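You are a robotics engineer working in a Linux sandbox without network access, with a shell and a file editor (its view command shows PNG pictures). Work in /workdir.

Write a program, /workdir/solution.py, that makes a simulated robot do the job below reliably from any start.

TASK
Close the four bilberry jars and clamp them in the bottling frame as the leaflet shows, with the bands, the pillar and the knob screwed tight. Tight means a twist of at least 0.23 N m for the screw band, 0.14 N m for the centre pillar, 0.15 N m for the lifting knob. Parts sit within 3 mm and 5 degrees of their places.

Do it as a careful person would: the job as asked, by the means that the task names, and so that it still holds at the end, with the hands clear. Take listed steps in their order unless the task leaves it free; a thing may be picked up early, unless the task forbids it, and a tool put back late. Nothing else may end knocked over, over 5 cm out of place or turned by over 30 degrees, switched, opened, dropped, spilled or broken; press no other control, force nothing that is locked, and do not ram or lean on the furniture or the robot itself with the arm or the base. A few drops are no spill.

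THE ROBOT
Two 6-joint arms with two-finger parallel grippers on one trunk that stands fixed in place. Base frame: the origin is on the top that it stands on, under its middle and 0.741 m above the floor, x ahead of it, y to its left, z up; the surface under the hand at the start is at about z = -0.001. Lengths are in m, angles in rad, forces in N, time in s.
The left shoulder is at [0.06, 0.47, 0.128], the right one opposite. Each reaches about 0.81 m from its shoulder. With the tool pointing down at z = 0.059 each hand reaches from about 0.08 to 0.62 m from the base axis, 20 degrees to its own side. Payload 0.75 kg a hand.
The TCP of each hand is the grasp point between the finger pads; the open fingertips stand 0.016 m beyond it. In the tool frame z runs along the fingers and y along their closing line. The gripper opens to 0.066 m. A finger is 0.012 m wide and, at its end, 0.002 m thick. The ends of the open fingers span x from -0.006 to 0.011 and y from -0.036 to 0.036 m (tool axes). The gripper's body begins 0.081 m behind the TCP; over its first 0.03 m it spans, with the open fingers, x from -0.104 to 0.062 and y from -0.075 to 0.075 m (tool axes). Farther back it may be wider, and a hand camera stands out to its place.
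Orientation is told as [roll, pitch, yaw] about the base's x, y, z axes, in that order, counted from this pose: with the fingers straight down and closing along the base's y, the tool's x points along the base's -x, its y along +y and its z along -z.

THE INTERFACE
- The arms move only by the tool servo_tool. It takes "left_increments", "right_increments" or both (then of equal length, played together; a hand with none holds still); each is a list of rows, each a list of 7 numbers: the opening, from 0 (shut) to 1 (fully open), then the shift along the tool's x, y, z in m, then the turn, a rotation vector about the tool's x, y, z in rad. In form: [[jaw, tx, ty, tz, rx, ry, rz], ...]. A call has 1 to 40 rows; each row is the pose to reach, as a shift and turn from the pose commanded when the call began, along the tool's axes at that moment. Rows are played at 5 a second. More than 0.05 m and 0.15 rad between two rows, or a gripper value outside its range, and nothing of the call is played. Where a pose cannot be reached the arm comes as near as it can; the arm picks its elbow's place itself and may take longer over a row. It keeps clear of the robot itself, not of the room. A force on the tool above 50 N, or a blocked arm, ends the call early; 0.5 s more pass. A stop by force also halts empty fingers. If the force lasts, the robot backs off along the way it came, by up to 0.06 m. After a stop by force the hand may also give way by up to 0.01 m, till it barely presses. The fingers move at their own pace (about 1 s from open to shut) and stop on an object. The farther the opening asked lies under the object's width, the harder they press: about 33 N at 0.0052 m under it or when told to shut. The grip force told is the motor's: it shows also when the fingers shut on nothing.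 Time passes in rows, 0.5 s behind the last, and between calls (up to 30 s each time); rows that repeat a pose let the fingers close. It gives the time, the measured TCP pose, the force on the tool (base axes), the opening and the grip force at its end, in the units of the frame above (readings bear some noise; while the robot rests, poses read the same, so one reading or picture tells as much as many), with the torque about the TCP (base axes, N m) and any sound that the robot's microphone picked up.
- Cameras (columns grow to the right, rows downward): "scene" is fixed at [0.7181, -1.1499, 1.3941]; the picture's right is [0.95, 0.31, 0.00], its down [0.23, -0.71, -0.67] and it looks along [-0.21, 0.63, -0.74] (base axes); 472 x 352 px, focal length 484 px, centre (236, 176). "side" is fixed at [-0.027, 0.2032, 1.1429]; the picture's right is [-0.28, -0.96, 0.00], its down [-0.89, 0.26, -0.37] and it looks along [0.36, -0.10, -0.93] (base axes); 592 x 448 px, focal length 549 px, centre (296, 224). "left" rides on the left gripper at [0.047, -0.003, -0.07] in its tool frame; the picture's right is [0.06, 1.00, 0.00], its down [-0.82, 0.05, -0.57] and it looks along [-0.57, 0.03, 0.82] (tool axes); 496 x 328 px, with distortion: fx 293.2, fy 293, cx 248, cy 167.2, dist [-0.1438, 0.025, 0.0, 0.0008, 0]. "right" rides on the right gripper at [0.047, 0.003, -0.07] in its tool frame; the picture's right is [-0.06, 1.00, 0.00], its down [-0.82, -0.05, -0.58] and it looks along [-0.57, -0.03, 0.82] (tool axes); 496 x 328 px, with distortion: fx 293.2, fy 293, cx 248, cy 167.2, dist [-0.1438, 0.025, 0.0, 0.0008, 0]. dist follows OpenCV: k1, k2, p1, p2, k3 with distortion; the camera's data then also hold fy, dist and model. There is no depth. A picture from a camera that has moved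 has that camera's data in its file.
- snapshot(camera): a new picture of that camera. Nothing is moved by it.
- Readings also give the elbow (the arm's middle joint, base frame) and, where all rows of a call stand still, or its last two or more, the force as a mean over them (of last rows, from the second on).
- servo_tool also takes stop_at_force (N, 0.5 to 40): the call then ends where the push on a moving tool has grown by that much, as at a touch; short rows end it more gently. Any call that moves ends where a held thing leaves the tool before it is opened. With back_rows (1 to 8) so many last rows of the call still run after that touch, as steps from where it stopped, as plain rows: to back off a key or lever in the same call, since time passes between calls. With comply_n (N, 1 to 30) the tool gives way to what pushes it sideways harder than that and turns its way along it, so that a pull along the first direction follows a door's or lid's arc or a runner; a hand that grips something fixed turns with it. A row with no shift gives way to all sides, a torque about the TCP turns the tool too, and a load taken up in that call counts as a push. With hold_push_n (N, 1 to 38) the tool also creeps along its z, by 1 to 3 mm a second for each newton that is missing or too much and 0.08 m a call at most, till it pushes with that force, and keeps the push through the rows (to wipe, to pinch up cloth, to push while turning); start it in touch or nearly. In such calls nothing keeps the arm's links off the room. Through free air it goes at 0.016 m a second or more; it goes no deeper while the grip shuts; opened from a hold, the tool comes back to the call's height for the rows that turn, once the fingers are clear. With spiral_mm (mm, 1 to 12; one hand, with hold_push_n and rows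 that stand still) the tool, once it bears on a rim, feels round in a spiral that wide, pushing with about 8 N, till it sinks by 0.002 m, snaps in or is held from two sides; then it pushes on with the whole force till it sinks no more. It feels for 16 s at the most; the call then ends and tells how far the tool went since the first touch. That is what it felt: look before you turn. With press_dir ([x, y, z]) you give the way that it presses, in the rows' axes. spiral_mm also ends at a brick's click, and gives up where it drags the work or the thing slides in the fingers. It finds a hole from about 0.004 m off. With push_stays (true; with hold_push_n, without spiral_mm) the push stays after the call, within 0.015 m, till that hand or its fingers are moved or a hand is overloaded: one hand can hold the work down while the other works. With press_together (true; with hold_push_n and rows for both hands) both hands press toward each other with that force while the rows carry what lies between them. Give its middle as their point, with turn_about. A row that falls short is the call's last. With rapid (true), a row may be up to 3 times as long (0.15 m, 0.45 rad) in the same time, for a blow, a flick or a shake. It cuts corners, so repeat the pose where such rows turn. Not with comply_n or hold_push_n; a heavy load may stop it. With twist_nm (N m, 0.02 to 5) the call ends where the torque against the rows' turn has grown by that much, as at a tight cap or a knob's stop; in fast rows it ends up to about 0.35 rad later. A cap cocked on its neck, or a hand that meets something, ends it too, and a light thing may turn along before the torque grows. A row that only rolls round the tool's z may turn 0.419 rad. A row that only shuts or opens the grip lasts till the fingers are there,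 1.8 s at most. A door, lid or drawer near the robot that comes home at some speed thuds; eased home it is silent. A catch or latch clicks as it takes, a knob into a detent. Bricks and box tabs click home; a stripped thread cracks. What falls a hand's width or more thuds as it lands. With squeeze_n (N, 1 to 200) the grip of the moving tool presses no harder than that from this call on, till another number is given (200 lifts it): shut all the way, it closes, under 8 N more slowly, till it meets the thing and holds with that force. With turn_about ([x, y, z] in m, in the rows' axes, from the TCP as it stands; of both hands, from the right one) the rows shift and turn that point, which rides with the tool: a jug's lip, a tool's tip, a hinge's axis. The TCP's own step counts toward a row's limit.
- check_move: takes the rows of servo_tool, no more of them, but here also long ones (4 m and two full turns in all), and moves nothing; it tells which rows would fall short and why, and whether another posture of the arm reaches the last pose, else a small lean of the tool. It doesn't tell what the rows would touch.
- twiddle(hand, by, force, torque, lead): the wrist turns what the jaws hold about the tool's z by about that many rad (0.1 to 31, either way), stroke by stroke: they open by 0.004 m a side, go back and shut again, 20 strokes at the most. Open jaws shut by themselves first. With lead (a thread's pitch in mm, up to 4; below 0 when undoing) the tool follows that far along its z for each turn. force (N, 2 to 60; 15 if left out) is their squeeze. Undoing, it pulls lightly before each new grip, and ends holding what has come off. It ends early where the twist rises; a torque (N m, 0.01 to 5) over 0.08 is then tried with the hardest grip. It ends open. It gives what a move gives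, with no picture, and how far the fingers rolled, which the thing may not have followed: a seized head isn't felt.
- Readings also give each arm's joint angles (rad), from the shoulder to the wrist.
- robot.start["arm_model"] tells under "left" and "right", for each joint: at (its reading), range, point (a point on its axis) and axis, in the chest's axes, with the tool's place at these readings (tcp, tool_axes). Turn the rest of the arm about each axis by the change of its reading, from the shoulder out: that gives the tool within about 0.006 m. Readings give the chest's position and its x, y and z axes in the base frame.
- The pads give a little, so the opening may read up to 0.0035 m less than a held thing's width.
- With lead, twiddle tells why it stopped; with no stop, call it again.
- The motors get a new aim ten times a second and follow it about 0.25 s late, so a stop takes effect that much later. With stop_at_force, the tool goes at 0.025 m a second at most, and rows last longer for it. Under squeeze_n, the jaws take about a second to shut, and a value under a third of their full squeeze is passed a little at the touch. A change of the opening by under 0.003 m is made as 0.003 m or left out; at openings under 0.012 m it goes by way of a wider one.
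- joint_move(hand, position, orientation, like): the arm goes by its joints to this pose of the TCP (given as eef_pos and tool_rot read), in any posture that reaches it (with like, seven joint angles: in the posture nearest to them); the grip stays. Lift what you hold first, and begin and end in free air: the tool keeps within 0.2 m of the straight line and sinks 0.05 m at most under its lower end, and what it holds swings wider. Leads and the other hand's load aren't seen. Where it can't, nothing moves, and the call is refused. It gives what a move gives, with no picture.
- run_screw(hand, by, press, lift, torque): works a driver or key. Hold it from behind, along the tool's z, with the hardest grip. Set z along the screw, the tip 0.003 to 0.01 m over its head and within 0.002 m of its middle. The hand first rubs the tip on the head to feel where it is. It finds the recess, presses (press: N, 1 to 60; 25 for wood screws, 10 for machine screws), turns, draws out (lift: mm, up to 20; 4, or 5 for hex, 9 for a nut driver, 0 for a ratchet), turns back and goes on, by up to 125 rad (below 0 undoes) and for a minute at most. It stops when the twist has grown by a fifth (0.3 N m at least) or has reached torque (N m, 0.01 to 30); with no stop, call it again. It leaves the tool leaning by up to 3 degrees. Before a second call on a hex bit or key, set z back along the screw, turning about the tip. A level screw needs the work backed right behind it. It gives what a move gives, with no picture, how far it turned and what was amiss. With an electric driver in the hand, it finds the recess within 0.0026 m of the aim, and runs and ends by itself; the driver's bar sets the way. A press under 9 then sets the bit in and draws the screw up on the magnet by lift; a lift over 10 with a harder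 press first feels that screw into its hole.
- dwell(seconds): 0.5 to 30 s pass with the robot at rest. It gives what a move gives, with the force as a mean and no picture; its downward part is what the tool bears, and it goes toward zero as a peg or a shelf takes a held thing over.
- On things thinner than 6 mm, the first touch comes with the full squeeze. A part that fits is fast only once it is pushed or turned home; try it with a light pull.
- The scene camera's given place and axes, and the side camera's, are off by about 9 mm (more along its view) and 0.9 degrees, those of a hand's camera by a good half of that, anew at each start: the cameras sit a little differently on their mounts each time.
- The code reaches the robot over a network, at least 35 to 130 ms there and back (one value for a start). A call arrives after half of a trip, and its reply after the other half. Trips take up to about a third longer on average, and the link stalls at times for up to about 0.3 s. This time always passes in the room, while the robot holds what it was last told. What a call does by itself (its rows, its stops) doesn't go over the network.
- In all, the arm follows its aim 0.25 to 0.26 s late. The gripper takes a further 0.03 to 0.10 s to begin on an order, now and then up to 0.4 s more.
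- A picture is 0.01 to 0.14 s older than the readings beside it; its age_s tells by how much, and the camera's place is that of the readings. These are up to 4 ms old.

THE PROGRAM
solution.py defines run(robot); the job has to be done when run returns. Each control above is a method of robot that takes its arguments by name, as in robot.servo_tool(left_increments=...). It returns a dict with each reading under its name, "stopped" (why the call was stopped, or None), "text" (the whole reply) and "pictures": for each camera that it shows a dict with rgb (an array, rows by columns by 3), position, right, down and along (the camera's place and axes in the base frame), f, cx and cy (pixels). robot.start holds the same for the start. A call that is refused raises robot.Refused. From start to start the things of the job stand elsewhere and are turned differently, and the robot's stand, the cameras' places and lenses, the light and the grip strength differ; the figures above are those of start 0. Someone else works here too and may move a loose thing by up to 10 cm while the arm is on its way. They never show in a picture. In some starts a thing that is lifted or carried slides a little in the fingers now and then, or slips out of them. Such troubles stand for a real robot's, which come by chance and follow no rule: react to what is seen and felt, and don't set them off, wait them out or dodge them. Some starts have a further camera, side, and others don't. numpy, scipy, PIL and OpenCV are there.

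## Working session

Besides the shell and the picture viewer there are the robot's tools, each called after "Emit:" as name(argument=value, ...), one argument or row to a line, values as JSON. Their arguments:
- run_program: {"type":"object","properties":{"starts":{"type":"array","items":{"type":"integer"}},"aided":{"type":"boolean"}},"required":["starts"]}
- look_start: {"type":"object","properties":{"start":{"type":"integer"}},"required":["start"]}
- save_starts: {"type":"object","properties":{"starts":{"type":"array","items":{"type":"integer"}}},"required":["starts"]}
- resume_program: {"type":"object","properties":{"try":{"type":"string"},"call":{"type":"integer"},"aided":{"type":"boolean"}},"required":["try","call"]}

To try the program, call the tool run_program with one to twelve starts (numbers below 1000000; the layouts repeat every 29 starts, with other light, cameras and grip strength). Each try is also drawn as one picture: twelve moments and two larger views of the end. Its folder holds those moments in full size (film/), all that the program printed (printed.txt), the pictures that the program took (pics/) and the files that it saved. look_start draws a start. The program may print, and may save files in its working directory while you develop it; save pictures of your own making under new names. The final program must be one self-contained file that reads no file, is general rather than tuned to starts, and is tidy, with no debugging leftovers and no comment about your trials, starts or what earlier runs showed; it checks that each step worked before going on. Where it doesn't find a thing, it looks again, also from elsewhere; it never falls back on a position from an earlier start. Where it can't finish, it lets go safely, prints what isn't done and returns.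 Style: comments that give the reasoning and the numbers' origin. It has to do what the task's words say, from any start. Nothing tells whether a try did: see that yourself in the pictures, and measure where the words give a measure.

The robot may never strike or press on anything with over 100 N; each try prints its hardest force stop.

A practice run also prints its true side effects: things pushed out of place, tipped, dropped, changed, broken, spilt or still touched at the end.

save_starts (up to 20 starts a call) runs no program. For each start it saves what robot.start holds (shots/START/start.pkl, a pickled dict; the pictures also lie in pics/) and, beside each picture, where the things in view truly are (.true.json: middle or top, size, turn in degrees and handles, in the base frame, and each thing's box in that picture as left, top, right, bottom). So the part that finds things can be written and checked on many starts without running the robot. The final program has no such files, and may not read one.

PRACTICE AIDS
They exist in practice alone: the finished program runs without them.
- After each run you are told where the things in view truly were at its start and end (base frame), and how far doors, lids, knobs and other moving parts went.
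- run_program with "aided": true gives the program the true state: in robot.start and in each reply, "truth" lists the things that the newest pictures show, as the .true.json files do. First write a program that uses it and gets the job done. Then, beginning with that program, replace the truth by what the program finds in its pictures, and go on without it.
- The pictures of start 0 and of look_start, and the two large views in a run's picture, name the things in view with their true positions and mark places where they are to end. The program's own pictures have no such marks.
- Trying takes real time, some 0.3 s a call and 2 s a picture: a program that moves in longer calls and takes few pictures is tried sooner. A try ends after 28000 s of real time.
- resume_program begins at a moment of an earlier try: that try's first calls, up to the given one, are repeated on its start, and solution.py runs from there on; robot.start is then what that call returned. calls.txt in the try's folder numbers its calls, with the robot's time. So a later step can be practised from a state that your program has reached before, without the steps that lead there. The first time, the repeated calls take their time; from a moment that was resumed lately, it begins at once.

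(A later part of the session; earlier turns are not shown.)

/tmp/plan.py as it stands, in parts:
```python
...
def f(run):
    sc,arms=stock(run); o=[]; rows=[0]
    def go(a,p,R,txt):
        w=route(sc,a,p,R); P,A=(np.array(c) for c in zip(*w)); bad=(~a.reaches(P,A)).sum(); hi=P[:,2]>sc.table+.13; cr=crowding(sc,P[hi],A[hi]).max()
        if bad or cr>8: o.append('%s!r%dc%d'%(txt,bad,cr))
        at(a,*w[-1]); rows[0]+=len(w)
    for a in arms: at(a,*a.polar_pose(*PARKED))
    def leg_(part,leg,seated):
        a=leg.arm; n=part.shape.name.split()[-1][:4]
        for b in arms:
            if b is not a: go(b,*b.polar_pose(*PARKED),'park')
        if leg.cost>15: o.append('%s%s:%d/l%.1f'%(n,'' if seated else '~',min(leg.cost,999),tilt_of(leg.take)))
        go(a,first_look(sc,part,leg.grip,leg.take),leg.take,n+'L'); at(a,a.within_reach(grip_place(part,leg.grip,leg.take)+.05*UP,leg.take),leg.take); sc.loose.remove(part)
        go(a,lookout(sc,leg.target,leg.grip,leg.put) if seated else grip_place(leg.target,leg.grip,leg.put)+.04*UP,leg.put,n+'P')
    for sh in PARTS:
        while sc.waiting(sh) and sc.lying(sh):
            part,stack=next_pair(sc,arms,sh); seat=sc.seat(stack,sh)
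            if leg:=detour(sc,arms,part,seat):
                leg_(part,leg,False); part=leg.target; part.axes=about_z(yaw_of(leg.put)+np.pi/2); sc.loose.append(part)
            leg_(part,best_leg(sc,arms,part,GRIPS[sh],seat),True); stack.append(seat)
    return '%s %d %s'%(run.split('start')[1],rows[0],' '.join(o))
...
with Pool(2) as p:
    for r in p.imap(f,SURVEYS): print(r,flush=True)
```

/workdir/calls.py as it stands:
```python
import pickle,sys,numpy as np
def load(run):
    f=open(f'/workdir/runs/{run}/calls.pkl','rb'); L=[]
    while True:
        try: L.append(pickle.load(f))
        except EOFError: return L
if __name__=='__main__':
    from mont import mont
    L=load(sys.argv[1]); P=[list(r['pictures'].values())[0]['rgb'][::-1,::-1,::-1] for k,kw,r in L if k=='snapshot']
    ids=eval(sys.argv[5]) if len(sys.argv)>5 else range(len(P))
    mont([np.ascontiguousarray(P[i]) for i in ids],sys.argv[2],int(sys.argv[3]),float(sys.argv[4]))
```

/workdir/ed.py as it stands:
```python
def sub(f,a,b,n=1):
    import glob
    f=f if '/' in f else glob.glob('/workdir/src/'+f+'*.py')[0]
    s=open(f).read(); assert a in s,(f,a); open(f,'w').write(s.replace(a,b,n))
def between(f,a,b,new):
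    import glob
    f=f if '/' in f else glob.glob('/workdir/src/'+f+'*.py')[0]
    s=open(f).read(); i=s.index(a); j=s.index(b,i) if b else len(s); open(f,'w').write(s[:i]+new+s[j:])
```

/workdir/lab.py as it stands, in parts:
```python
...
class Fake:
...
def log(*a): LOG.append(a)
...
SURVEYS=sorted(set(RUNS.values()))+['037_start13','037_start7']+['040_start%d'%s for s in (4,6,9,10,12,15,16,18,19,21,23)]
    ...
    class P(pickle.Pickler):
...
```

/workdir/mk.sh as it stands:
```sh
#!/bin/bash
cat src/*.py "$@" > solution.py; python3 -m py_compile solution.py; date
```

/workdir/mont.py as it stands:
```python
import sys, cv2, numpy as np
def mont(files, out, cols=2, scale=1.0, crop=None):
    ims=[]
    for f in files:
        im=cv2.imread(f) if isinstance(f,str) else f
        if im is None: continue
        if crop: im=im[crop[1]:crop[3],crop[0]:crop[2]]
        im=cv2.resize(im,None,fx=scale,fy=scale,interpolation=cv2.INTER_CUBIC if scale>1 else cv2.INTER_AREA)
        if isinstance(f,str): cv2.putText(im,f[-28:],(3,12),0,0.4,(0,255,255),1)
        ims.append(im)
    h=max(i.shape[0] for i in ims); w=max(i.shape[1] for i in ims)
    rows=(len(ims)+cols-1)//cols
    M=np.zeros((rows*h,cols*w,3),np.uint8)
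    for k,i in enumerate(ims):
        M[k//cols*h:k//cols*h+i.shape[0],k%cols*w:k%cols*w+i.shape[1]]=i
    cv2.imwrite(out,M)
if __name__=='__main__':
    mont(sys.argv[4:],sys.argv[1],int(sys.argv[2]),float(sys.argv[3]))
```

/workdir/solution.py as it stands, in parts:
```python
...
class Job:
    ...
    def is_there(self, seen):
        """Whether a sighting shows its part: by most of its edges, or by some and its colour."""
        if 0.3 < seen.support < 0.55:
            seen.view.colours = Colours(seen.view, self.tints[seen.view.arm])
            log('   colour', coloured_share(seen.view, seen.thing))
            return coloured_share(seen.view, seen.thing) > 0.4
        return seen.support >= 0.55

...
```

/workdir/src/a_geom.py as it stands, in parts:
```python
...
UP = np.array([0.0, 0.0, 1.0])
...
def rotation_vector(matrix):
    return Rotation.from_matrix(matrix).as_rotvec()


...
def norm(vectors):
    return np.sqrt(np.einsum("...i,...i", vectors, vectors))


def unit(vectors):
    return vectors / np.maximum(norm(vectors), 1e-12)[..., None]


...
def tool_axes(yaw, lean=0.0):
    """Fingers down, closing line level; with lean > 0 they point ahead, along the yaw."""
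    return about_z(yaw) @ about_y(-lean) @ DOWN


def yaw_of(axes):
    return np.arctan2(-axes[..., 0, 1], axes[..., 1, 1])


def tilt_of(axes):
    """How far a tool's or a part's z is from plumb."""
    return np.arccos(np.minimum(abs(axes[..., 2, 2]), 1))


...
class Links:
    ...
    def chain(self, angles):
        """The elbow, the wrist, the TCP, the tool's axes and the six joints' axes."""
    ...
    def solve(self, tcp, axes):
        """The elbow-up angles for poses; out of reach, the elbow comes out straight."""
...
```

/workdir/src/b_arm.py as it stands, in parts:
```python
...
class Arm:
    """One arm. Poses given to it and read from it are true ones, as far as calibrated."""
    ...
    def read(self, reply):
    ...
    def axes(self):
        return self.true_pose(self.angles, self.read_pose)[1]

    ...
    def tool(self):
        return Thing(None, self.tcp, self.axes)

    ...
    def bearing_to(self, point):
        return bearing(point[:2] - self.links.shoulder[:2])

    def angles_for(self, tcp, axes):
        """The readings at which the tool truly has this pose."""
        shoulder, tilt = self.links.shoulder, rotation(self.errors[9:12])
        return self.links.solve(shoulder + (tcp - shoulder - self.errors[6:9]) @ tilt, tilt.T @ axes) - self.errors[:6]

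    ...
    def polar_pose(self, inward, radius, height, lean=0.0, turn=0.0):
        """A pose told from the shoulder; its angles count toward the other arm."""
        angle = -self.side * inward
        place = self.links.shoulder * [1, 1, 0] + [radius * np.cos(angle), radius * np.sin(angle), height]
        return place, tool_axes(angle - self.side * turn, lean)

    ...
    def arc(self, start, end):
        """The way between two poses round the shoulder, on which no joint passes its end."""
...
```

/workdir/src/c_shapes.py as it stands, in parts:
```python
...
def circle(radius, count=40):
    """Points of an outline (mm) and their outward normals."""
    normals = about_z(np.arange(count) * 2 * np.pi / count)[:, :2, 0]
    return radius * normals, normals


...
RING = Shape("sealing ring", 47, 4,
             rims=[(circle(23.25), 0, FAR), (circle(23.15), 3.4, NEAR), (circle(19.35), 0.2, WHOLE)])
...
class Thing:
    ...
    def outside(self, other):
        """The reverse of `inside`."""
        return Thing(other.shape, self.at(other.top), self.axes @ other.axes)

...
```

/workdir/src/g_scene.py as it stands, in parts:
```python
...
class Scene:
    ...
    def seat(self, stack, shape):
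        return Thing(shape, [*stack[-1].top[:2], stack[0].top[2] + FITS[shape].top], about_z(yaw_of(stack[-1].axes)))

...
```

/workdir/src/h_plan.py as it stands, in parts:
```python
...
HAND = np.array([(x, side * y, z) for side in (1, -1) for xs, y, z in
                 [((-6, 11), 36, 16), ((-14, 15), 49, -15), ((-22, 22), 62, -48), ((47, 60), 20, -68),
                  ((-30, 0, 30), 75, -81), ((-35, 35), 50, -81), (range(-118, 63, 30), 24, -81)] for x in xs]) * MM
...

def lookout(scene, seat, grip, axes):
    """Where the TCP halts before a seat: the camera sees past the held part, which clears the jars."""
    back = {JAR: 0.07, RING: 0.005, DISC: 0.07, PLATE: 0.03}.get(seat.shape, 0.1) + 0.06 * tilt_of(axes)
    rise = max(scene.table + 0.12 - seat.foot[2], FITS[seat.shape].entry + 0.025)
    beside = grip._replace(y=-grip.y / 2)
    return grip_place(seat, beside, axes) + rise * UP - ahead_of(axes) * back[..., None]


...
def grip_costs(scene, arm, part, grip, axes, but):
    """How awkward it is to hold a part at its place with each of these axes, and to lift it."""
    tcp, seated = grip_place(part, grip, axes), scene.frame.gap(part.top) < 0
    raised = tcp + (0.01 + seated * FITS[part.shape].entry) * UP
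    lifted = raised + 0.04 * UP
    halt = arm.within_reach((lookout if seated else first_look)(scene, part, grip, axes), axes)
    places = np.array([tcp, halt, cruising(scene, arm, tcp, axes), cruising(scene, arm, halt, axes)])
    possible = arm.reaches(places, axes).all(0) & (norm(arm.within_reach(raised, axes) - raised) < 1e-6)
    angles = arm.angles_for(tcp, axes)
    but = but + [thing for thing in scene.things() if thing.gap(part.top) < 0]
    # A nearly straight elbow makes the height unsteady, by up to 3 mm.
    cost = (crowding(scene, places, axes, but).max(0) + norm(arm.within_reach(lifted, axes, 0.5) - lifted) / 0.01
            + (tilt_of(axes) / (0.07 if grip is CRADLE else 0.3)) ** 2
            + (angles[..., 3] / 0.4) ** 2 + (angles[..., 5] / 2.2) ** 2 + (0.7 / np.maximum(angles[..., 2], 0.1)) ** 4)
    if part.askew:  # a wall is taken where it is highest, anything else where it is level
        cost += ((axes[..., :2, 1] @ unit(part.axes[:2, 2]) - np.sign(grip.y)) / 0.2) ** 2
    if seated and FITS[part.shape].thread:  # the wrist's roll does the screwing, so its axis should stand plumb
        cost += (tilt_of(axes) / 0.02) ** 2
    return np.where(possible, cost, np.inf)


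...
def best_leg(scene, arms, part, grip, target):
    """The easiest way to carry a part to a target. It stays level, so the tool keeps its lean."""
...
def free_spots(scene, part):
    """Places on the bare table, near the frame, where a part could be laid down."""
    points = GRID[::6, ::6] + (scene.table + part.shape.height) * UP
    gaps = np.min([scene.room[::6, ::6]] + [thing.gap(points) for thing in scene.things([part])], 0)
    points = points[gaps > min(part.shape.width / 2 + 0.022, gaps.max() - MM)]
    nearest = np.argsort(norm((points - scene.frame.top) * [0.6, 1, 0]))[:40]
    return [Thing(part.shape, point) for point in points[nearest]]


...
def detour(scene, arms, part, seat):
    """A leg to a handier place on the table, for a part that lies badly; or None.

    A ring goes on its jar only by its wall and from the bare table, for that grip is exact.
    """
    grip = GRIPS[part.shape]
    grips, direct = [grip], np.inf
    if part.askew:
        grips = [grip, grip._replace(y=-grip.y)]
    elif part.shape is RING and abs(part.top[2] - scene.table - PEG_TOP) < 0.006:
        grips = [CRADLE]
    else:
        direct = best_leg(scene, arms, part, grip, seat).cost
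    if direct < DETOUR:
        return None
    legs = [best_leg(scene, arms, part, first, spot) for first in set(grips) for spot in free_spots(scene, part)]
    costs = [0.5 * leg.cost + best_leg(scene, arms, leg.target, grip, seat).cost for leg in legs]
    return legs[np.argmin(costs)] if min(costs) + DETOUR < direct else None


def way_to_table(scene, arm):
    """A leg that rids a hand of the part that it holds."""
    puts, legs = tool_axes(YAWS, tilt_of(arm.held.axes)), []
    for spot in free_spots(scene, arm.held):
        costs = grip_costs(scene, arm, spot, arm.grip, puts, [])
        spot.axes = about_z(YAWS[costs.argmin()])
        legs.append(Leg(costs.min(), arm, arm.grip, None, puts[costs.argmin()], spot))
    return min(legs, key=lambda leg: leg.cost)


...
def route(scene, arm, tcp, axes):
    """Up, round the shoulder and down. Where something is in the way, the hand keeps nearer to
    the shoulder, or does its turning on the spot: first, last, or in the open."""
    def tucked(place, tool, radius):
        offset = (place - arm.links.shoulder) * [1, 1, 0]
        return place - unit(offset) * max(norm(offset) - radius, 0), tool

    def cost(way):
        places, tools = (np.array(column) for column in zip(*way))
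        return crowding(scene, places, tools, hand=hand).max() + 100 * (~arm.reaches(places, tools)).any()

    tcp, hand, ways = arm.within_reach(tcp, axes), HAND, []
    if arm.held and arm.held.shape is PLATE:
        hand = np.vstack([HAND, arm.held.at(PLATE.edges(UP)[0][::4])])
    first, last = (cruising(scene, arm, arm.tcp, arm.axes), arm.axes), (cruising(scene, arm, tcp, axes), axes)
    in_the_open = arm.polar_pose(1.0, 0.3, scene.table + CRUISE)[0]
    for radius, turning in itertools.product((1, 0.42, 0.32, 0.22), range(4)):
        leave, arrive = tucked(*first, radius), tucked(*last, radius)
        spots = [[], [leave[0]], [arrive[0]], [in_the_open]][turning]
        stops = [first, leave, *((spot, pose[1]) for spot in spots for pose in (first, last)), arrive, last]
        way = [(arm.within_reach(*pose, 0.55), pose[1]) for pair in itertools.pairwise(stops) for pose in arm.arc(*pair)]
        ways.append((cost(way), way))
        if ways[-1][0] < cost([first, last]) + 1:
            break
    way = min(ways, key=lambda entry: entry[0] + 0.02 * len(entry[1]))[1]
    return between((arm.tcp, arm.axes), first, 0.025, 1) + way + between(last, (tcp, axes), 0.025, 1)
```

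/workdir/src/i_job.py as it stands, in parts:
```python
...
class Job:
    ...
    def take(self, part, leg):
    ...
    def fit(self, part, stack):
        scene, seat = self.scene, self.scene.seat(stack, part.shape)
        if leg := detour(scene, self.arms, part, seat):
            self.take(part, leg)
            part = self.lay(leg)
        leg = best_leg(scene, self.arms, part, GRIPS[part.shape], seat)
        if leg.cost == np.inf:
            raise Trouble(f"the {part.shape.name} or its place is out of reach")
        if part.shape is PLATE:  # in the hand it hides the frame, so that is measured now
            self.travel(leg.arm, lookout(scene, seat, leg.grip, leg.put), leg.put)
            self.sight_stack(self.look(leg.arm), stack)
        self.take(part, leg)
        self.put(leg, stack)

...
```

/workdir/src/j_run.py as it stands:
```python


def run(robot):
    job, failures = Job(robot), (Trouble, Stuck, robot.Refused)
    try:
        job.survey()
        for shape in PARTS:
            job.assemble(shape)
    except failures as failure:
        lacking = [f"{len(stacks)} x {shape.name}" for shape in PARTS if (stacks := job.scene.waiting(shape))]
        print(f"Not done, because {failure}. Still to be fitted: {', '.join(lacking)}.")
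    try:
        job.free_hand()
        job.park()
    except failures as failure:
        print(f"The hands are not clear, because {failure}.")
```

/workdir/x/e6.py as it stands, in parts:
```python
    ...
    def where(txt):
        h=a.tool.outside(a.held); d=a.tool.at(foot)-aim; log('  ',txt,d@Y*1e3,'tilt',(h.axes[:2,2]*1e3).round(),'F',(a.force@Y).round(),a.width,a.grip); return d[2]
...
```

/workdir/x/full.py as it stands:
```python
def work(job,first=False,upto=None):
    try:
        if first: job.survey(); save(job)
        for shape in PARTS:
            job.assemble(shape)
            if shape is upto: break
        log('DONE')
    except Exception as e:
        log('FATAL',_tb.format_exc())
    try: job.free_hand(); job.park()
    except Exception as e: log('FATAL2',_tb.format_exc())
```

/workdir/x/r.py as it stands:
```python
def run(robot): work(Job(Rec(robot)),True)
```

View /tmp/m.png

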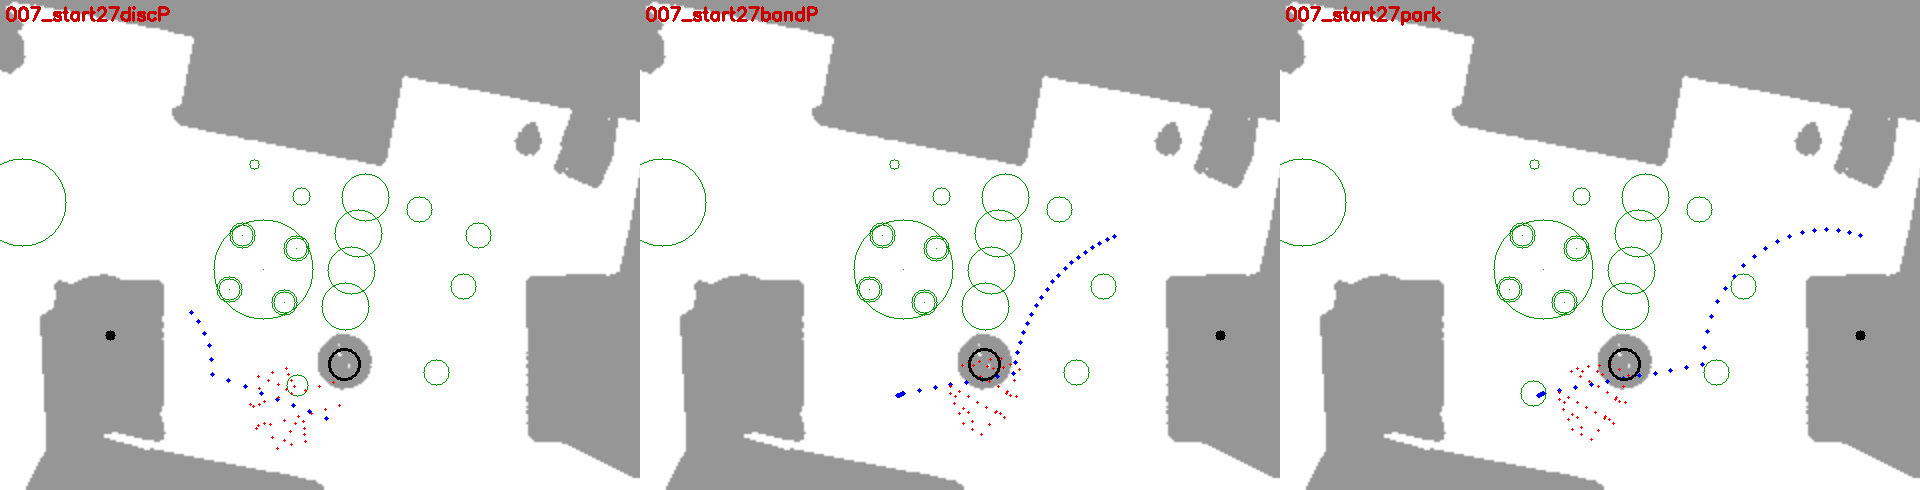

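```bash
cd /workdir && python3 - <<'E'
from ed import *
sub('h','''    angles = arm.angles_for(tcp, axes)
    but = but''','''    if part.top[0] < 0.06:  # from behind the post, the only way out is toward the shoulder
        places = np.array([*places, *(tucked(arm, places[2], radius) for radius in (0.58, 0.52, 0.46, 0.4))])
    angles = arm.angles_for(tcp, axes)
    but = but''')
between('h','    def tucked(place','    def cost(way)','')
sub('h','leave, arrive = tucked(*first, radius), tucked(*last, radius)','leave, arrive = ((tucked(arm, place, radius), tool) for place, tool in (first, last))')
sub('h','def lookout(scene','''def tucked(arm, tcp, radius):
    """The place drawn in to a radius from the shoulder."""
    offset = (tcp - arm.links.shoulder) * [1, 1, 0]
    return tcp - unit(offset) * np.maximum(norm(offset) - radius, 0)[..., None]


def lookout(scene''')
sub('h','near the frame, where a part','between a part and the frame, where it')
sub('h','norm((points - scene.frame.top) * [0.6, 1, 0]))[:40]','norm((points - (2 * scene.frame.top + part.top) / 3) * [0.6, 1, 0]))[:50]')
sub('h','''    costs = [0.5 * leg.cost + best_leg(scene, arms, leg.target, grip, seat).cost for leg in legs]
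''','''    # If no place is handy, one nearer to the seat will do for now.
    costs = [0.5 * leg.cost + min(best_leg(scene, arms, leg.target, grip, seat).cost,
                                  60 + 100 * norm(leg.target.top - seat.top)) for leg in legs]
''')
sub('h','for spot in free_spots(scene, arm.held):','for spot in free_spots(scene, arm.tool.outside(arm.held)):')
sub('i','''        if leg := detour(scene, self.arms, part, seat):
            self.take(part, leg)
''','''        for _ in range(2):
            if not (leg := detour(scene, self.arms, part, seat)):
                break
            self.take(part, leg)
''')
sub('/tmp/plan.py','            if leg:=detour(sc,arms,part,seat):\n','            for k in range(2):\n                if not (leg:=detour(sc,arms,part,seat)): break\n                if k or sh is not RING: o.append("D"+sh.name[-4:]*1+"2"*k)\n')
sub('/tmp/plan.py','p.imap(f,SURVEYS)','p.imap(f,[r for r in SURVEYS if r.split("start")[1] in os.environ["S"].split()])')
E
time S="27 9 10 12 15 16 18 19 21 23 4 6 11 8" OMP_NUM_THREADS=1 timeout 570 python3 - < /tmp/plan.py
```

```text
27 1710 Djar jar~:29/l0.6 Dband bandP!r0c8 Dband Dband Dband Dllar
11 1359 ring~:61/l0.3 Dband Dband
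8 1585 ring~:39/l0.3 disc:15/l0.7 Dband Dband Dband Dllar Dknob
4 1542 Dband Dband Dknob
6 1564 ring~:29/l0.2 Dband Dband Dband Dknob
9 1374 ring~:15/l0.0 Dband Dband
10 1327 Djar jar~:123/l0.0 jarL!r0c123 ring~:27/l0.2 Dband Dband
12 1483 Ddisc disc~:17/l0.3 Dband Dband Dknob
15 1709 Djar jar~:28/l0.5 ring~:47/l0.3 Dband Dband Dband band~:17/l0.7 Dband
16 1683 Ddisc Dband Dband Dband Dband
18 1469 Dband Dband
19 1371 ring~:43/l0.3 Dband Dband
real	9m30.012s
user	0m0.369s
sys	0m0.050s
```

```bash
cd /workdir
./mk.sh x/dev.py x/full.py x/r.py; python3 -m pyflakes solution.py 2>&1 | head
```

```text
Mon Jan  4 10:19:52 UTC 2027
python3.13: No module named pyflakes
```

Emit:
run_program(
  starts=[85,67],
  aided=true,
)

```text
start 85: the program ran to its end; ended at 1208 s after 617 calls; force stops 0; side effects: bottling lid1 is still touched; picture: runs/041_start85/film.png
truly, at the start (base frame, m): bottling frame middle [0.189, 0.164, 0.022], turned -104.0 degrees; bilberry jar middle [0.205, 0.437, 0.039], turned -119.0 degrees; sealing ring middle [0.112, 0.0, 0.025], turned -101.0 degrees; glass disc middle [-0.045, 0.098, 0.005], turned -7.0 degrees; bilberry jar middle [0.025, 0.171, 0.039], turned 179.0 degrees; sealing ring middle [0.185, -0.014, 0.025], turned -101.0 degrees; glass disc middle [-0.106, 0.037, 0.005], turned -14.0 degrees; bilberry jar middle [-0.058, 0.244, 0.039], turned 3.0 degrees; sealing ring middle [0.257, -0.027, 0.025], turned -101.0 degrees; glass disc middle [0.096, -0.137, 0.005], turned 156.0 degrees; bilberry jar middle [0.428, 0.354, 0.039], turned 73.0 degrees; sealing ring middle [0.33, -0.041, 0.025], turned -101.0 degrees; glass disc middle [0.149, -0.311, 0.005], turned -15.0 degrees; keeper plate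 middle [0.326, 0.646, 0.01], turned 63.0 degrees; screw band middle [-0.021, -0.181, 0.009], turned 77.0 degrees; screw band middle [0.15, -0.237, 0.009], turned 83.0 degrees
truly, at the end (base frame, m): bottling frame middle [0.189, 0.164, 0.022], turned -104.0 degrees; bilberry jar middle [0.12, 0.123, 0.046], turned -104.0 degrees; sealing ring middle [0.12, 0.124, 0.086], turned 49.0 degrees; glass disc middle [0.148, 0.233, 0.086], turned 53.0 degrees; bilberry jar middle [0.148, 0.232, 0.046], turned -104.0 degrees; sealing ring middle [0.149, 0.232, 0.086], turned -145.0 degrees; glass disc middle [-0.103, 0.065, 0.112], turned -11.0 degrees; bilberry jar middle [0.256, 0.205, 0.046], turned 76.0 degrees; sealing ring middle [0.256, 0.204, 0.086], turned -131.0 degrees; glass disc middle [0.12, 0.124, 0.086], turned -169.0 degrees; bilberry jar middle [0.23, 0.097, 0.046], turned 76.0 degrees; sealing ring middle [0.23, 0.096, 0.086], turned 31.0 degrees; glass disc middle [0.23, 0.097, 0.086], turned 121.0 degrees; keeper plate middle [0.326, 0.646, 0.01], turned 63.0 degrees; screw band middle [-0.021, -0.181, 0.009], turned 77.0 degrees; screw band middle [0.15, -0.237, 0.009], turned 83.0 degrees

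start 67: the program ran to its end; ended at 1959 s after 933 calls; force stops 0; side effects: none; picture: runs/041_start67/film.png
truly, at the start (base frame, m): bottling frame middle [0.314, 0.012, 0.022], turned -99.0 degrees; bilberry jar middle [0.102, 0.042, 0.04], turned -26.0 degrees; sealing ring middle [0.232, -0.125, 0.025], turned -101.0 degrees; glass disc middle [0.122, -0.066, 0.005], turned -58.0 degrees; bilberry jar middle [0.357, 0.255, 0.04], turned 126.0 degrees; sealing ring middle [0.305, -0.139, 0.025], turned -101.0 degrees; glass disc middle [0.107, -0.15, 0.005], turned 136.0 degrees; bilberry jar middle [0.49, 0.11, 0.04], turned 101.0 degrees; sealing ring middle [0.377, -0.153, 0.025], turned -101.0 degrees; glass disc middle [0.307, -0.393, 0.005], turned 152.0 degrees; bilberry jar middle [0.582, 0.316, 0.04], turned 166.0 degrees; sealing ring middle [0.45, -0.168, 0.025], turned -101.0 degrees; glass disc middle [0.482, -0.048, 0.005], turned -27.0 degrees; keeper plate middle [0.353, 0.434, 0.01], turned -100.0 degrees; screw band middle [0.035, -0.226, 0.009], turned 52.0 degrees; screw band middle [0.301, -0.263, 0.009], turned -180.0 degrees
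truly, at the end (base frame, m): bottling frame middle [0.314, 0.012, 0.022], turned -100.0 degrees; bilberry jar middle [0.359, -0.052, 0.047], turned -101.0 degrees; sealing ring middle [0.378, 0.058, 0.086], turned -41.0 degrees; glass disc middle [0.377, 0.059, 0.087], turned 48.0 degrees; bilberry jar middle [0.268, 0.077, 0.047], turned 80.0 degrees; glass disc middle [0.36, -0.052, 0.087], turned 105.0 degrees; bilberry jar middle [0.249, -0.033, 0.047], turned 79.0 degrees; glass disc middle [0.249, -0.034, 0.087], turned -149.0 degrees; bilberry jar middle [0.378, 0.058, 0.047], turned 80.0 degrees; glass disc middle [0.268, 0.077, 0.087], turned -29.0 degrees; keeper plate middle [0.314, 0.012, 0.108], turned 170.0 degrees; screw band middle [0.378, 0.058, 0.085], turned 58.0 degrees; screw band middle [0.359, -0.052, 0.085], turned -173.0 degrees; screw band middle [0.268, 0.077, 0.085], turned -113.0 degrees; screw band middle [0.249, -0.033, 0.085], turned -39.0 degrees; centre pillar middle [0.314, 0.012, 0.081], turned -127.0 degrees
```

```bash
cd /workdir; ./lr 041; tail -42 runs/041_start85/log.txt | grep -v "^  File\|^    " | sed 's/  */ /g' | cut -c1-260
```

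```text
67 J J J Js R R R R D D D D B B B Bss I P Ks DONE 931
85 ? ? ? ? ? J Jss J J R R R R D ? ? D D [601 left arm did not get through: out of reach] FATAL 609 <run_path>.Trouble: the left arm did not get through: out of reach FATAL 617 <run_path>.Trouble: the left arm did not get through: out of reach
<run_path>.Trouble: the left arm did not get through: out of reach

During handling of the above exception, another exception occurred:

Traceback (most recent call last):
<run_path>.Trouble: the left arm did not get through: out of reach

611 [servo_tool] left hand out of reach, approached as far as the arm can: row 1 (row 1: the arm would meet the robot's body; short by 0.025 m and 0.017 rad) 
613 [servo_tool] left hand out of reach, approached as far as the arm can: row 1 (row 1: the arm would meet the robot's body; short by 0.018 m and 0.017 rad) 
615 [servo_tool] left hand out of reach, approached as far as the arm can: row 1 (row 1: the arm would meet the robot's body; short by 0.023 m and 0.017 rad) 
617 [servo_tool] left hand out of reach, approached as far as the arm can: row 1 (row 1: the arm would meet the robot's body; short by 0.019 m and 0.017 rad) 
617 FATAL2 Traceback (most recent call last):
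<run_path>.Trouble: the left arm did not get through: out of reach
```

```bash
cd /workdir && grep -E "^(58[0-9]|59[0-9]|60[0-1]) " runs/041_start85/log.txt | sed 's/  */ /g' | cut -c1-330; cat > /tmp/a.py <<'E'
from lab import *
np.set_printoptions(precision=3)
L=load('041_start85'); a=Arm(Fake(L[0][2]),'left')
for i in range(592,603):
    k,kw,r=L[i]
    if 'left_eef_pos' not in r: continue
    a.read(r); P=a.tcp+HAND@a.axes.T; j=norm(P[:,:2]).argmin(); print(i,k,a.tcp,'%.2f %.2f'%(yaw_of(a.axes),tilt_of(a.axes)),HAND[j],'%.3f'%norm(P[j,:2]),a.force.round())
E
python3 - < /tmp/a.py
```

```text
580 ex -4.1
581 SEE 84 frame bottling frame sup 0.99 seen 0.33 d [0.05 0.09 0.48] [0.01 0.29 0.96]
581 SEE 85 set glass disc sup 0.82 seen 1.00 d [3.61 1.5 2.88] [ 6.88 43.71 -1.68]
581 RESULT glass disc [ 0.41 2.53 -4.12] tilt 2.5 sup 0.82 | TRUE off 1 top 6 tilt 0 fr -104 [189. 164.]
581 PUT glass disc | TRUE off 1 top 6 tilt 0 fr -104 [189. 164.]
581 SAVED
581 ===== glass disc left lean 0.5 cost 11.04 [-102.39 35.97 10.09] [258.91 205.87 91.67]
583 SEE 86 take glass disc sup 0.57 seen 1.00 d [ 1.62 0.59 -0.29] [0. 0. 0.]
584 [servo_tool] left hand out of reach, approached as far as the arm can: row 4 (row 4: the arm would meet the robot's body; short by 0.006 m and 0.0 rad) 
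587 SEE 87 take glass disc sup 0.89 seen 1.00 d [-0.34 0.96 0.64] [0. 0. 0.]
588 centre [1.53 1.13]
589 centre [-0.16 -0.56]
590 lower 7.769 2.037 0
591 lower 2.037 -0.4595 0
593 shut [ 0.64 -0.66 0.18] [1. 1. 3.] 0.0447 12.6
595 [servo_tool] left hand out of reach, approached as far as the arm can: row 3 (row 3: the arm would meet the robot's body; short by 0.025 m and 0.0 rad) 
597 [servo_tool] left hand out of reach, approached as far as the arm can: row 1 (row 1: the arm would meet the robot's body; short by 0.019 m and 0.017 rad) 
599 [servo_tool] left hand out of reach, approached as far as the arm can: row 1 (row 1: the arm would meet the robot's body; short by 0.024 m and 0.017 rad) 
601 [servo_tool] left hand out of reach, approached as far as the arm can: row 1 (row 1: the arm would meet the robot's body; short by 0.025 m and 0.017 rad) 
601 TROUBLE the left arm did not get through: out of reach
592 servo_tool [-0.109  0.042  0.019] -1.59 0.51 [-0.03   0.075 -0.081] 0.064 [ 3.  5. -1.]
593 servo_tool [-0.109  0.041  0.02 ] -1.59 0.51 [-0.03   0.075 -0.081] 0.063 [1. 1. 3.]
594 servo_tool [-0.11   0.041  0.066] -1.59 0.50 [-0.03   0.075 -0.081] 0.063 [ 0.  0. -6.]
595 servo_tool [-0.109  0.042  0.112] -1.59 0.50 [-0.03   0.075 -0.081] 0.063 [ 1.  1. -5.]
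596 joint_move [-0.109  0.042  0.112] -1.59 0.51 [-0.03   0.075 -0.081] 0.064 [-1. -3. -0.]
597 servo_tool [-0.108  0.044  0.116] -1.58 0.49 [-0.03   0.075 -0.081] 0.065 [ 0.  1. -5.]
598 joint_move [-0.108  0.045  0.116] -1.58 0.49 [-0.03   0.075 -0.081] 0.065 [-1. -3. -2.]
599 servo_tool [-0.108  0.046  0.117] -1.58 0.48 [-0.03   0.075 -0.081] 0.065 [-1. -1. -4.]
600 joint_move [-0.108  0.046  0.117] -1.58 0.48 [-0.03   0.075 -0.081] 0.065 [-2. -1. -1.]
601 servo_tool [-0.107  0.048  0.117] -1.58 0.46 [-0.03   0.075 -0.081] 0.066 [-0.  2. -6.]
602 joint_move [-0.108  0.048  0.117] -1.57 0.46 [-0.03   0.075 -0.081] 0.066 [-2. -3. -1.]
```

```bash
cd /workdir && cat > /tmp/a.py <<'E'
from lab import *
ims=[]
for st in ('r',27,11,3,9,15):
    d=load('041_start85')[0][2] if st=='r' else pickle.load(open(f'shots/{st}/start.pkl','rb')); p=d['pictures']['scene']
    print(st,d['pictures'].get('side',{}).get('position'))
    im=cv2.resize(np.ascontiguousarray(np.array(p['rgb'],'u1')[...,::-1]),None,fx=1.3,fy=1.3,interpolation=cv2.INTER_CUBIC); R=np.column_stack([p[k] for k in('right','down','along')])
    for z in np.arange(0,1.1,.05):
        l=(z*UP-p['position'])@R; cv2.circle(im,(int(1.3*(p['cx']+p['f']*l[0]/l[2])),int(1.3*(p['cy']+p['f']*l[1]/l[2]))),2,(0,0,255),-1)
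    ims.append(im)
cv2.imwrite('/tmp/m.png',np.vstack([np.hstack(ims[:3]),np.hstack(ims[3:])]))
E
python3 - < /tmp/a.py; ls runs/041_start85/film
```

```text
r [-0.05  0.58  1.15]
27 [-0.1   0.57  1.15]
11 [-0.03 -0.16  1.17]
3 [0.01 0.22 1.17]
9 [0.11 0.2  1.14]
15 [ 0.13 -0.09  1.15]
00_0s.png
01_40s.png
02_89s.png
03_142s.png
04_213s.png
05_297s.png
06_369s.png
07_511s.png
08_718s.png
09_936s.png
10_1046s.png
11_1208s.png
```

View /tmp/m.png

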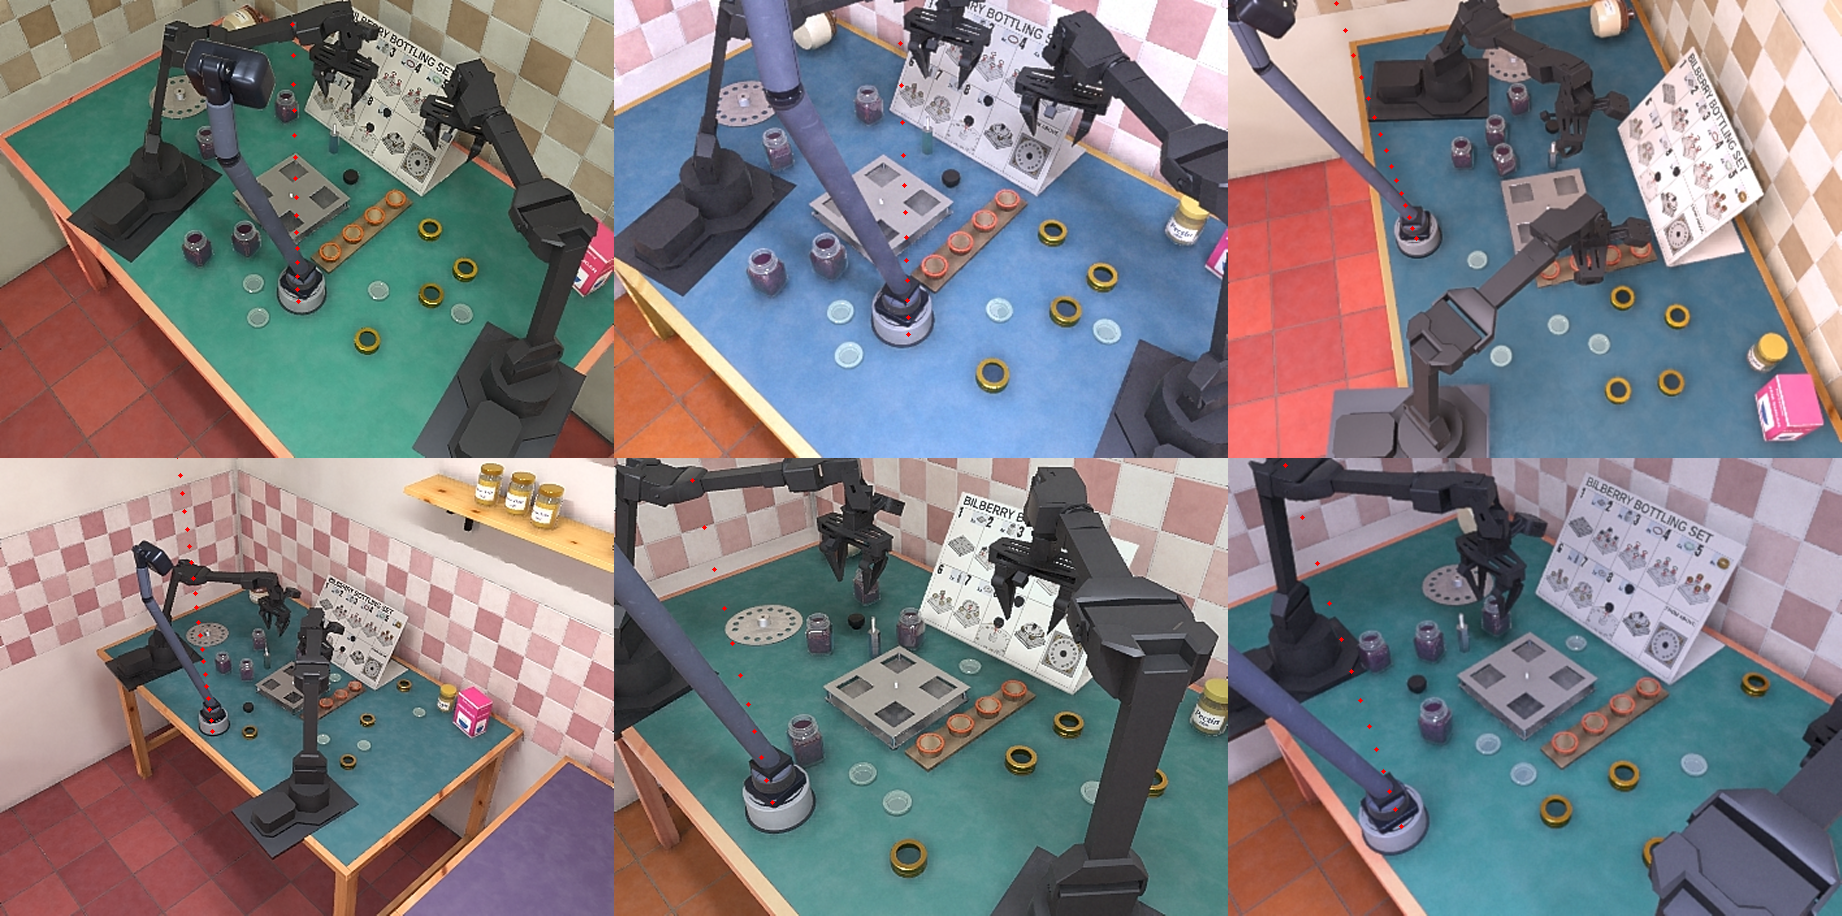

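```bash
cd /workdir && cat > /tmp/a.py <<'E'
from lab import *
np.set_printoptions(precision=3)
for pts in ([(229,155),(173,97),(33,66),(148,139)],[(298,268),(289,292),(184,213),(213,250)]):
    A=np.zeros((3,3));b=np.zeros(3)
    for st,(u,v) in zip(('r',27,11,3),pts):
        d=load('041_start85')[0][2] if st=='r' else pickle.load(open(f'shots/{st}/start.pkl','rb')); p=d['pictures']['scene']; R=np.column_stack([p[k] for k in('right','down','along')])
        r=unit(R@[(u/1.3-p['cx'])/p['f'],(v/1.3-p['cy'])/p['f'],1]); M=np.eye(3)-np.outer(r,r); A+=M; b+=M@p['position']
        if st==27: c=p
    x=np.linalg.solve(A,b); print(x,'mm/px in 27',norm(x-c['position'])/c['f']/1.3*1e3)
def gap(P): 
    d=unit(np.array([-.44,0,1])); o=P-[0,0,.09]; return norm(o-np.maximum(o@d,0)[...,None]*d)
for run in sorted(glob.glob('runs/0[34]*')):
    run=run[5:]
    if "robot's body" not in open(f'runs/{run}/log.txt').read() and 'blocked' not in open(f'runs/{run}/log.txt').read(): continue
    L=load(run); n=0
    for i,(k,kw,r) in enumerate(L):
        if i and ("robot's body" in r.get('text','') or 'blocked' in r.get('text','')) and n<3:
            n+=1; name='left' if 'left_increments' in kw else 'right'; a=Arm(Fake(pickle.load(open('shots/0/start.pkl','rb'))),name); a.read(r); P=a.tcp+HAND@a.axes.T; j=gap(P).argmin(); e,w=a.links.chain(a.angles)[:2]
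            print(run,i,name,a.tcp,HAND[j],'%.3f'%gap(P).min(),'fore %.3f wr %.3f'%(gap(np.linspace(e,w,20)).min(),gap(np.linspace(w,a.tcp,20)).min()),'blocked' in r['text'])
E
python3 - < /tmp/a.py
```

```text
[-0.151  0.005  0.581] mm/px in 27 0.882082013624078
[0.011 0.01  0.101] mm/px in 27 1.617267401821144
041_start85 86 left [0.206 0.441 0.088] [-0.118  0.024 -0.081] 0.420 fore 0.472 wr 0.487 False
041_start85 93 left [0.209 0.444 0.06 ] [-0.118  0.024 -0.081] 0.425 fore 0.495 wr 0.492 False
041_start85 94 left [0.209 0.444 0.06 ] [-0.118  0.024 -0.081] 0.425 fore 0.495 wr 0.492 False
```

```bash
cd /workdir && cat > x/probe.py <<'E'
def run(robot):
    import pickle,re
    s=int(abs(robot.start['left_eef_pos'][0])*1e4)
    rng=np.random.default_rng(s); a=Arm(robot,'left'); out=[]
    while len(out)<160:
        near=len(out)%4==0
        if near: p=a.polar_pose(rng.uniform(-.5,1.9),rng.uniform(.08,.22),rng.uniform(.02,.22))[0]
        else: p=np.array([rng.uniform(-.2,.15),rng.uniform(-.08,.15),rng.uniform(.02,.22)])
        R=tool_axes(rng.uniform(-np.pi,np.pi),rng.choice([0,0,.2,.4,.7]))
        q=a.angles_for(p,R)
        if not (((q>a.links.low+.05)&(q<a.links.high-.05)).all() and q[2]>.2 and q[4]>.3): continue
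        P,A=a.read_pose; rows=[]
        mid=a.polar_pose(-a.bearing_to(p),.3,max(p[2],.05))[0]
        for pp,RR in a.arc((P,A),(mid,R))[3::4]+[(mid,R),(p,R)]: rows.append([1.0,*(A.T@(pp-P)).tolist(),*rotation_vector(A.T@RR).tolist()])
        try: t=robot.check_move(left_increments=rows)['text']
        except robot.Refused as e: t='REF '+str(e)
        out.append((p,R,mid,len(rows),t))
    pickle.dump(out,open('probe.pkl','wb'))
E
./mk.sh x/probe.py
```

```text
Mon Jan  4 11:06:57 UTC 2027
```

Emit:
run_program(
  starts=[1,2],
  aided=true,
)

```text
start 1: the program ran to its end; ended at 9 s after 160 calls; force stops 0; side effects: none; picture: runs/042_start1/film.png
truly, at the start (base frame, m): bottling frame middle [0.236, 0.095, 0.018], turned -171.0 degrees; bilberry jar middle [0.396, 0.354, 0.036], turned -115.0 degrees; sealing ring middle [0.233, -0.083, 0.021], turned -97.0 degrees; glass disc middle [0.119, -0.07, 0.001], turned 112.0 degrees; bilberry jar middle [0.195, 0.328, 0.036], turned 53.0 degrees; sealing ring middle [0.306, -0.092, 0.021], turned -97.0 degrees; glass disc middle [0.213, -0.21, 0.001], turned -129.0 degrees; bilberry jar middle [0.509, 0.389, 0.036], turned 122.0 degrees; sealing ring middle [0.38, -0.1, 0.021], turned -97.0 degrees; glass disc middle [0.482, -0.021, 0.001], turned -20.0 degrees; bilberry jar middle [0.429, 0.221, 0.036], turned 69.0 degrees; sealing ring middle [0.453, -0.109, 0.021], turned -97.0 degrees; glass disc middle [0.399, -0.357, 0.001], turned -169.0 degrees; keeper plate middle [0.522, 0.566, 0.006], turned -168.0 degrees; screw band middle [0.321, -0.183, 0.005], turned -98.0 degrees; screw band middle [0.249, -0.342, 0.005], turned -133.0 degrees
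truly, at the end (base frame, m): bottling frame middle [0.236, 0.095, 0.018], turned -171.0 degrees; bilberry jar middle [0.396, 0.354, 0.036], turned -115.0 degrees; sealing ring middle [0.233, -0.083, 0.021], turned -97.0 degrees; glass disc middle [0.119, -0.07, 0.001], turned 112.0 degrees; bilberry jar middle [0.195, 0.328, 0.036], turned 53.0 degrees; sealing ring middle [0.306, -0.092, 0.021], turned -97.0 degrees; glass disc middle [0.213, -0.21, 0.001], turned -129.0 degrees; bilberry jar middle [0.509, 0.389, 0.036], turned 122.0 degrees; sealing ring middle [0.38, -0.1, 0.021], turned -97.0 degrees; glass disc middle [0.482, -0.021, 0.001], turned -20.0 degrees; bilberry jar middle [0.429, 0.221, 0.036], turned 69.0 degrees; sealing ring middle [0.453, -0.109, 0.021], turned -97.0 degrees; glass disc middle [0.399, -0.357, 0.001], turned -169.0 degrees; keeper plate middle [0.522, 0.566, 0.006], turned -168.0 degrees; screw band middle [0.321, -0.183, 0.005], turned -98.0 degrees; screw band middle [0.249, -0.342, 0.005], turned -133.0 degrees

start 2: the program ran to its end; ended at 16 s after 160 calls; force stops 0; side effects: none; picture: runs/042_start2/film.png
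truly, at the start (base frame, m): bottling frame middle [0.362, -0.022, 0.014], turned -75.0 degrees; bilberry jar middle [0.137, 0.062, 0.031], turned 15.0 degrees; sealing ring middle [0.324, -0.185, 0.017], turned -81.0 degrees; glass disc middle [0.223, -0.193, -0.003], turned -38.0 degrees; bilberry jar middle [0.421, 0.236, 0.031], turned 3.0 degrees; sealing ring middle [0.397, -0.174, 0.017], turned -81.0 degrees; glass disc middle [0.519, 0.018, -0.003], turned -141.0 degrees; bilberry jar middle [0.131, 0.181, 0.031], turned 29.0 degrees; sealing ring middle [0.47, -0.163, 0.017], turned -81.0 degrees; glass disc middle [0.149, -0.081, -0.003], turned 21.0 degrees; bilberry jar middle [0.263, 0.189, 0.031], turned 161.0 degrees; sealing ring middle [0.543, -0.151, 0.017], turned -81.0 degrees; glass disc middle [0.328, -0.292, -0.003], turned -149.0 degrees; keeper plate middle [0.26, 0.434, 0.002], turned 109.0 degrees; screw band middle [0.581, -0.427, 0.001], turned 65.0 degrees; screw band middle [0.482, -0.476, 0.001], turned -90.0 degrees
truly, at the end (base frame, m): bottling frame middle [0.362, -0.022, 0.014], turned -75.0 degrees; bilberry jar middle [0.137, 0.062, 0.031], turned 15.0 degrees; sealing ring middle [0.324, -0.185, 0.017], turned -81.0 degrees; glass disc middle [0.223, -0.193, -0.003], turned -38.0 degrees; bilberry jar middle [0.421, 0.236, 0.031], turned 3.0 degrees; sealing ring middle [0.397, -0.174, 0.017], turned -81.0 degrees; glass disc middle [0.519, 0.018, -0.003], turned -141.0 degrees; bilberry jar middle [0.131, 0.181, 0.031], turned 29.0 degrees; sealing ring middle [0.47, -0.163, 0.017], turned -81.0 degrees; glass disc middle [0.149, -0.081, -0.003], turned 21.0 degrees; bilberry jar middle [0.263, 0.189, 0.031],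 turned 161.0 degrees; sealing ring middle [0.543, -0.151, 0.017], turned -81.0 degrees; glass disc middle [0.328, -0.292, -0.003], turned -149.0 degrees; keeper plate middle [0.26, 0.434, 0.002], turned 109.0 degrees; screw band middle [0.581, -0.427, 0.001], turned 65.0 degrees; screw band middle [0.482, -0.476, 0.001], turned -90.0 degrees
```

```bash
cd /workdir; cat > /tmp/a.py <<'E'
from lab import *
import re
np.set_printoptions(precision=3)
D=sum((pickle.load(open(f'runs/042_start{s}/probe.pkl','rb')) for s in (1,2)),[])
a=Arm(Fake(pickle.load(open('shots/1/start.pkl','rb'))),'left')
txt=lambda t:' '.join(l for l in t.split('\n') if not l.startswith(('left_','right_','chest','time')))
for d in D[:4]: print(d[3],txt(d[4])[:330])
def gap(P): 
    d=unit(np.array([-.31,0,1])); o=P-[0,0,.09]; return np.where(o[...,2]>0,norm(o-(o@d)[...,None]*d),norm(o[...,:2]))
A=[];B=[]
for i,(p,R,mid,n,t) in enumerate(D):
    bad="robot's body" in t or 'itself' in t; P=p+HAND@R.T; e,w=a.links.chain(a.angles_for(p,R))[:2]
    S=np.linspace(0,1,30)[:,None,None]*(mid-p)
    if i%4: A.append((min(gap(P+S).min(),gap(np.linspace(w,p-.1*R[:,2],6)+S).min()-.035,gap(np.linspace(e,w,12)).min()-.035),bad,gap(P+S).min()))
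    else: 
        r=norm((P-a.links.shoulder)[:,:2]); B.append((norm((p-a.links.shoulder)[:2]),p[2],r.min(),P[r.argmin(),2],bad))
A.sort(); print(' '.join('%d%s'%(g*1e3,'X' if b else '') for g,b,h in A if (b and g>.02) or (not b and g<.05)))
B.sort(key=lambda b:b[2]); print(' '.join('%d/%d%s'%(b[2]*1e3,b[3]*1e3,'X' if b[4] else '') for b in B))
E
python3 - < /tmp/a.py
```

```text
7 every row is in reach
5 left hand would fall short: row 5 (row 5: the arm would meet the robot's body; short by 0.193 m and 0.0 rad; no clear posture reaches the last pose from here; it does with the tool turned by [-0.035, -0.524, 0.0] rad about the base axes)
4 left hand would fall short: row 4 (row 4: the arm would meet the robot's body; short by 0.08 m and 0.0 rad; no clear posture reaches the last pose from here)
4 every row is in reach
-32 -29 -29 -29 -26 -24 -22 -14 -10 -9 -5 0 0 1 2 4 4 5 7 11 12 15 16 18 18 19 20X 20 20X 22X 23 23 24 24X 24X 25 25 25 26X 27 28 29 30 31 33 33 33 34 34 34 35 35 35 36 36 37 39 39 41 41 42 42 42 42 43 43 44 44 44 44 45 45 46 46 47 48 48 49 49 92X
7/217 12/166X 13/174X 16/139X 17/101X 18/137X 19/257 21/141X 25/184X 25/297 26/158X 27/126X 32/228 34/133 36/255 37/116X 40/317 41/124X 42/147X 43/239 44/171X 44/239 45/151X 45/127X 47/141X 54/201 55/192 57/192 59/131X 60/109X 60/130X 62/254 64/293 64/181 64/230 66/239 67/161X 71/203 71/284 71/201 72/258 72/254 73/90X 75/98X 75/212 78/199 79/249 82/121 83/249 89/115 90/255 90/294 91/130 91/177 92/224 95/290 95/238 96/282 98/142 100/103X 102/229 102/183 107/249 108/174 108/257 110/157 112/179 116/63 123/124 124/146 124/204 124/272 126/216 128/150 130/211 131/134 138/192 140/106 147/332 154/81
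```

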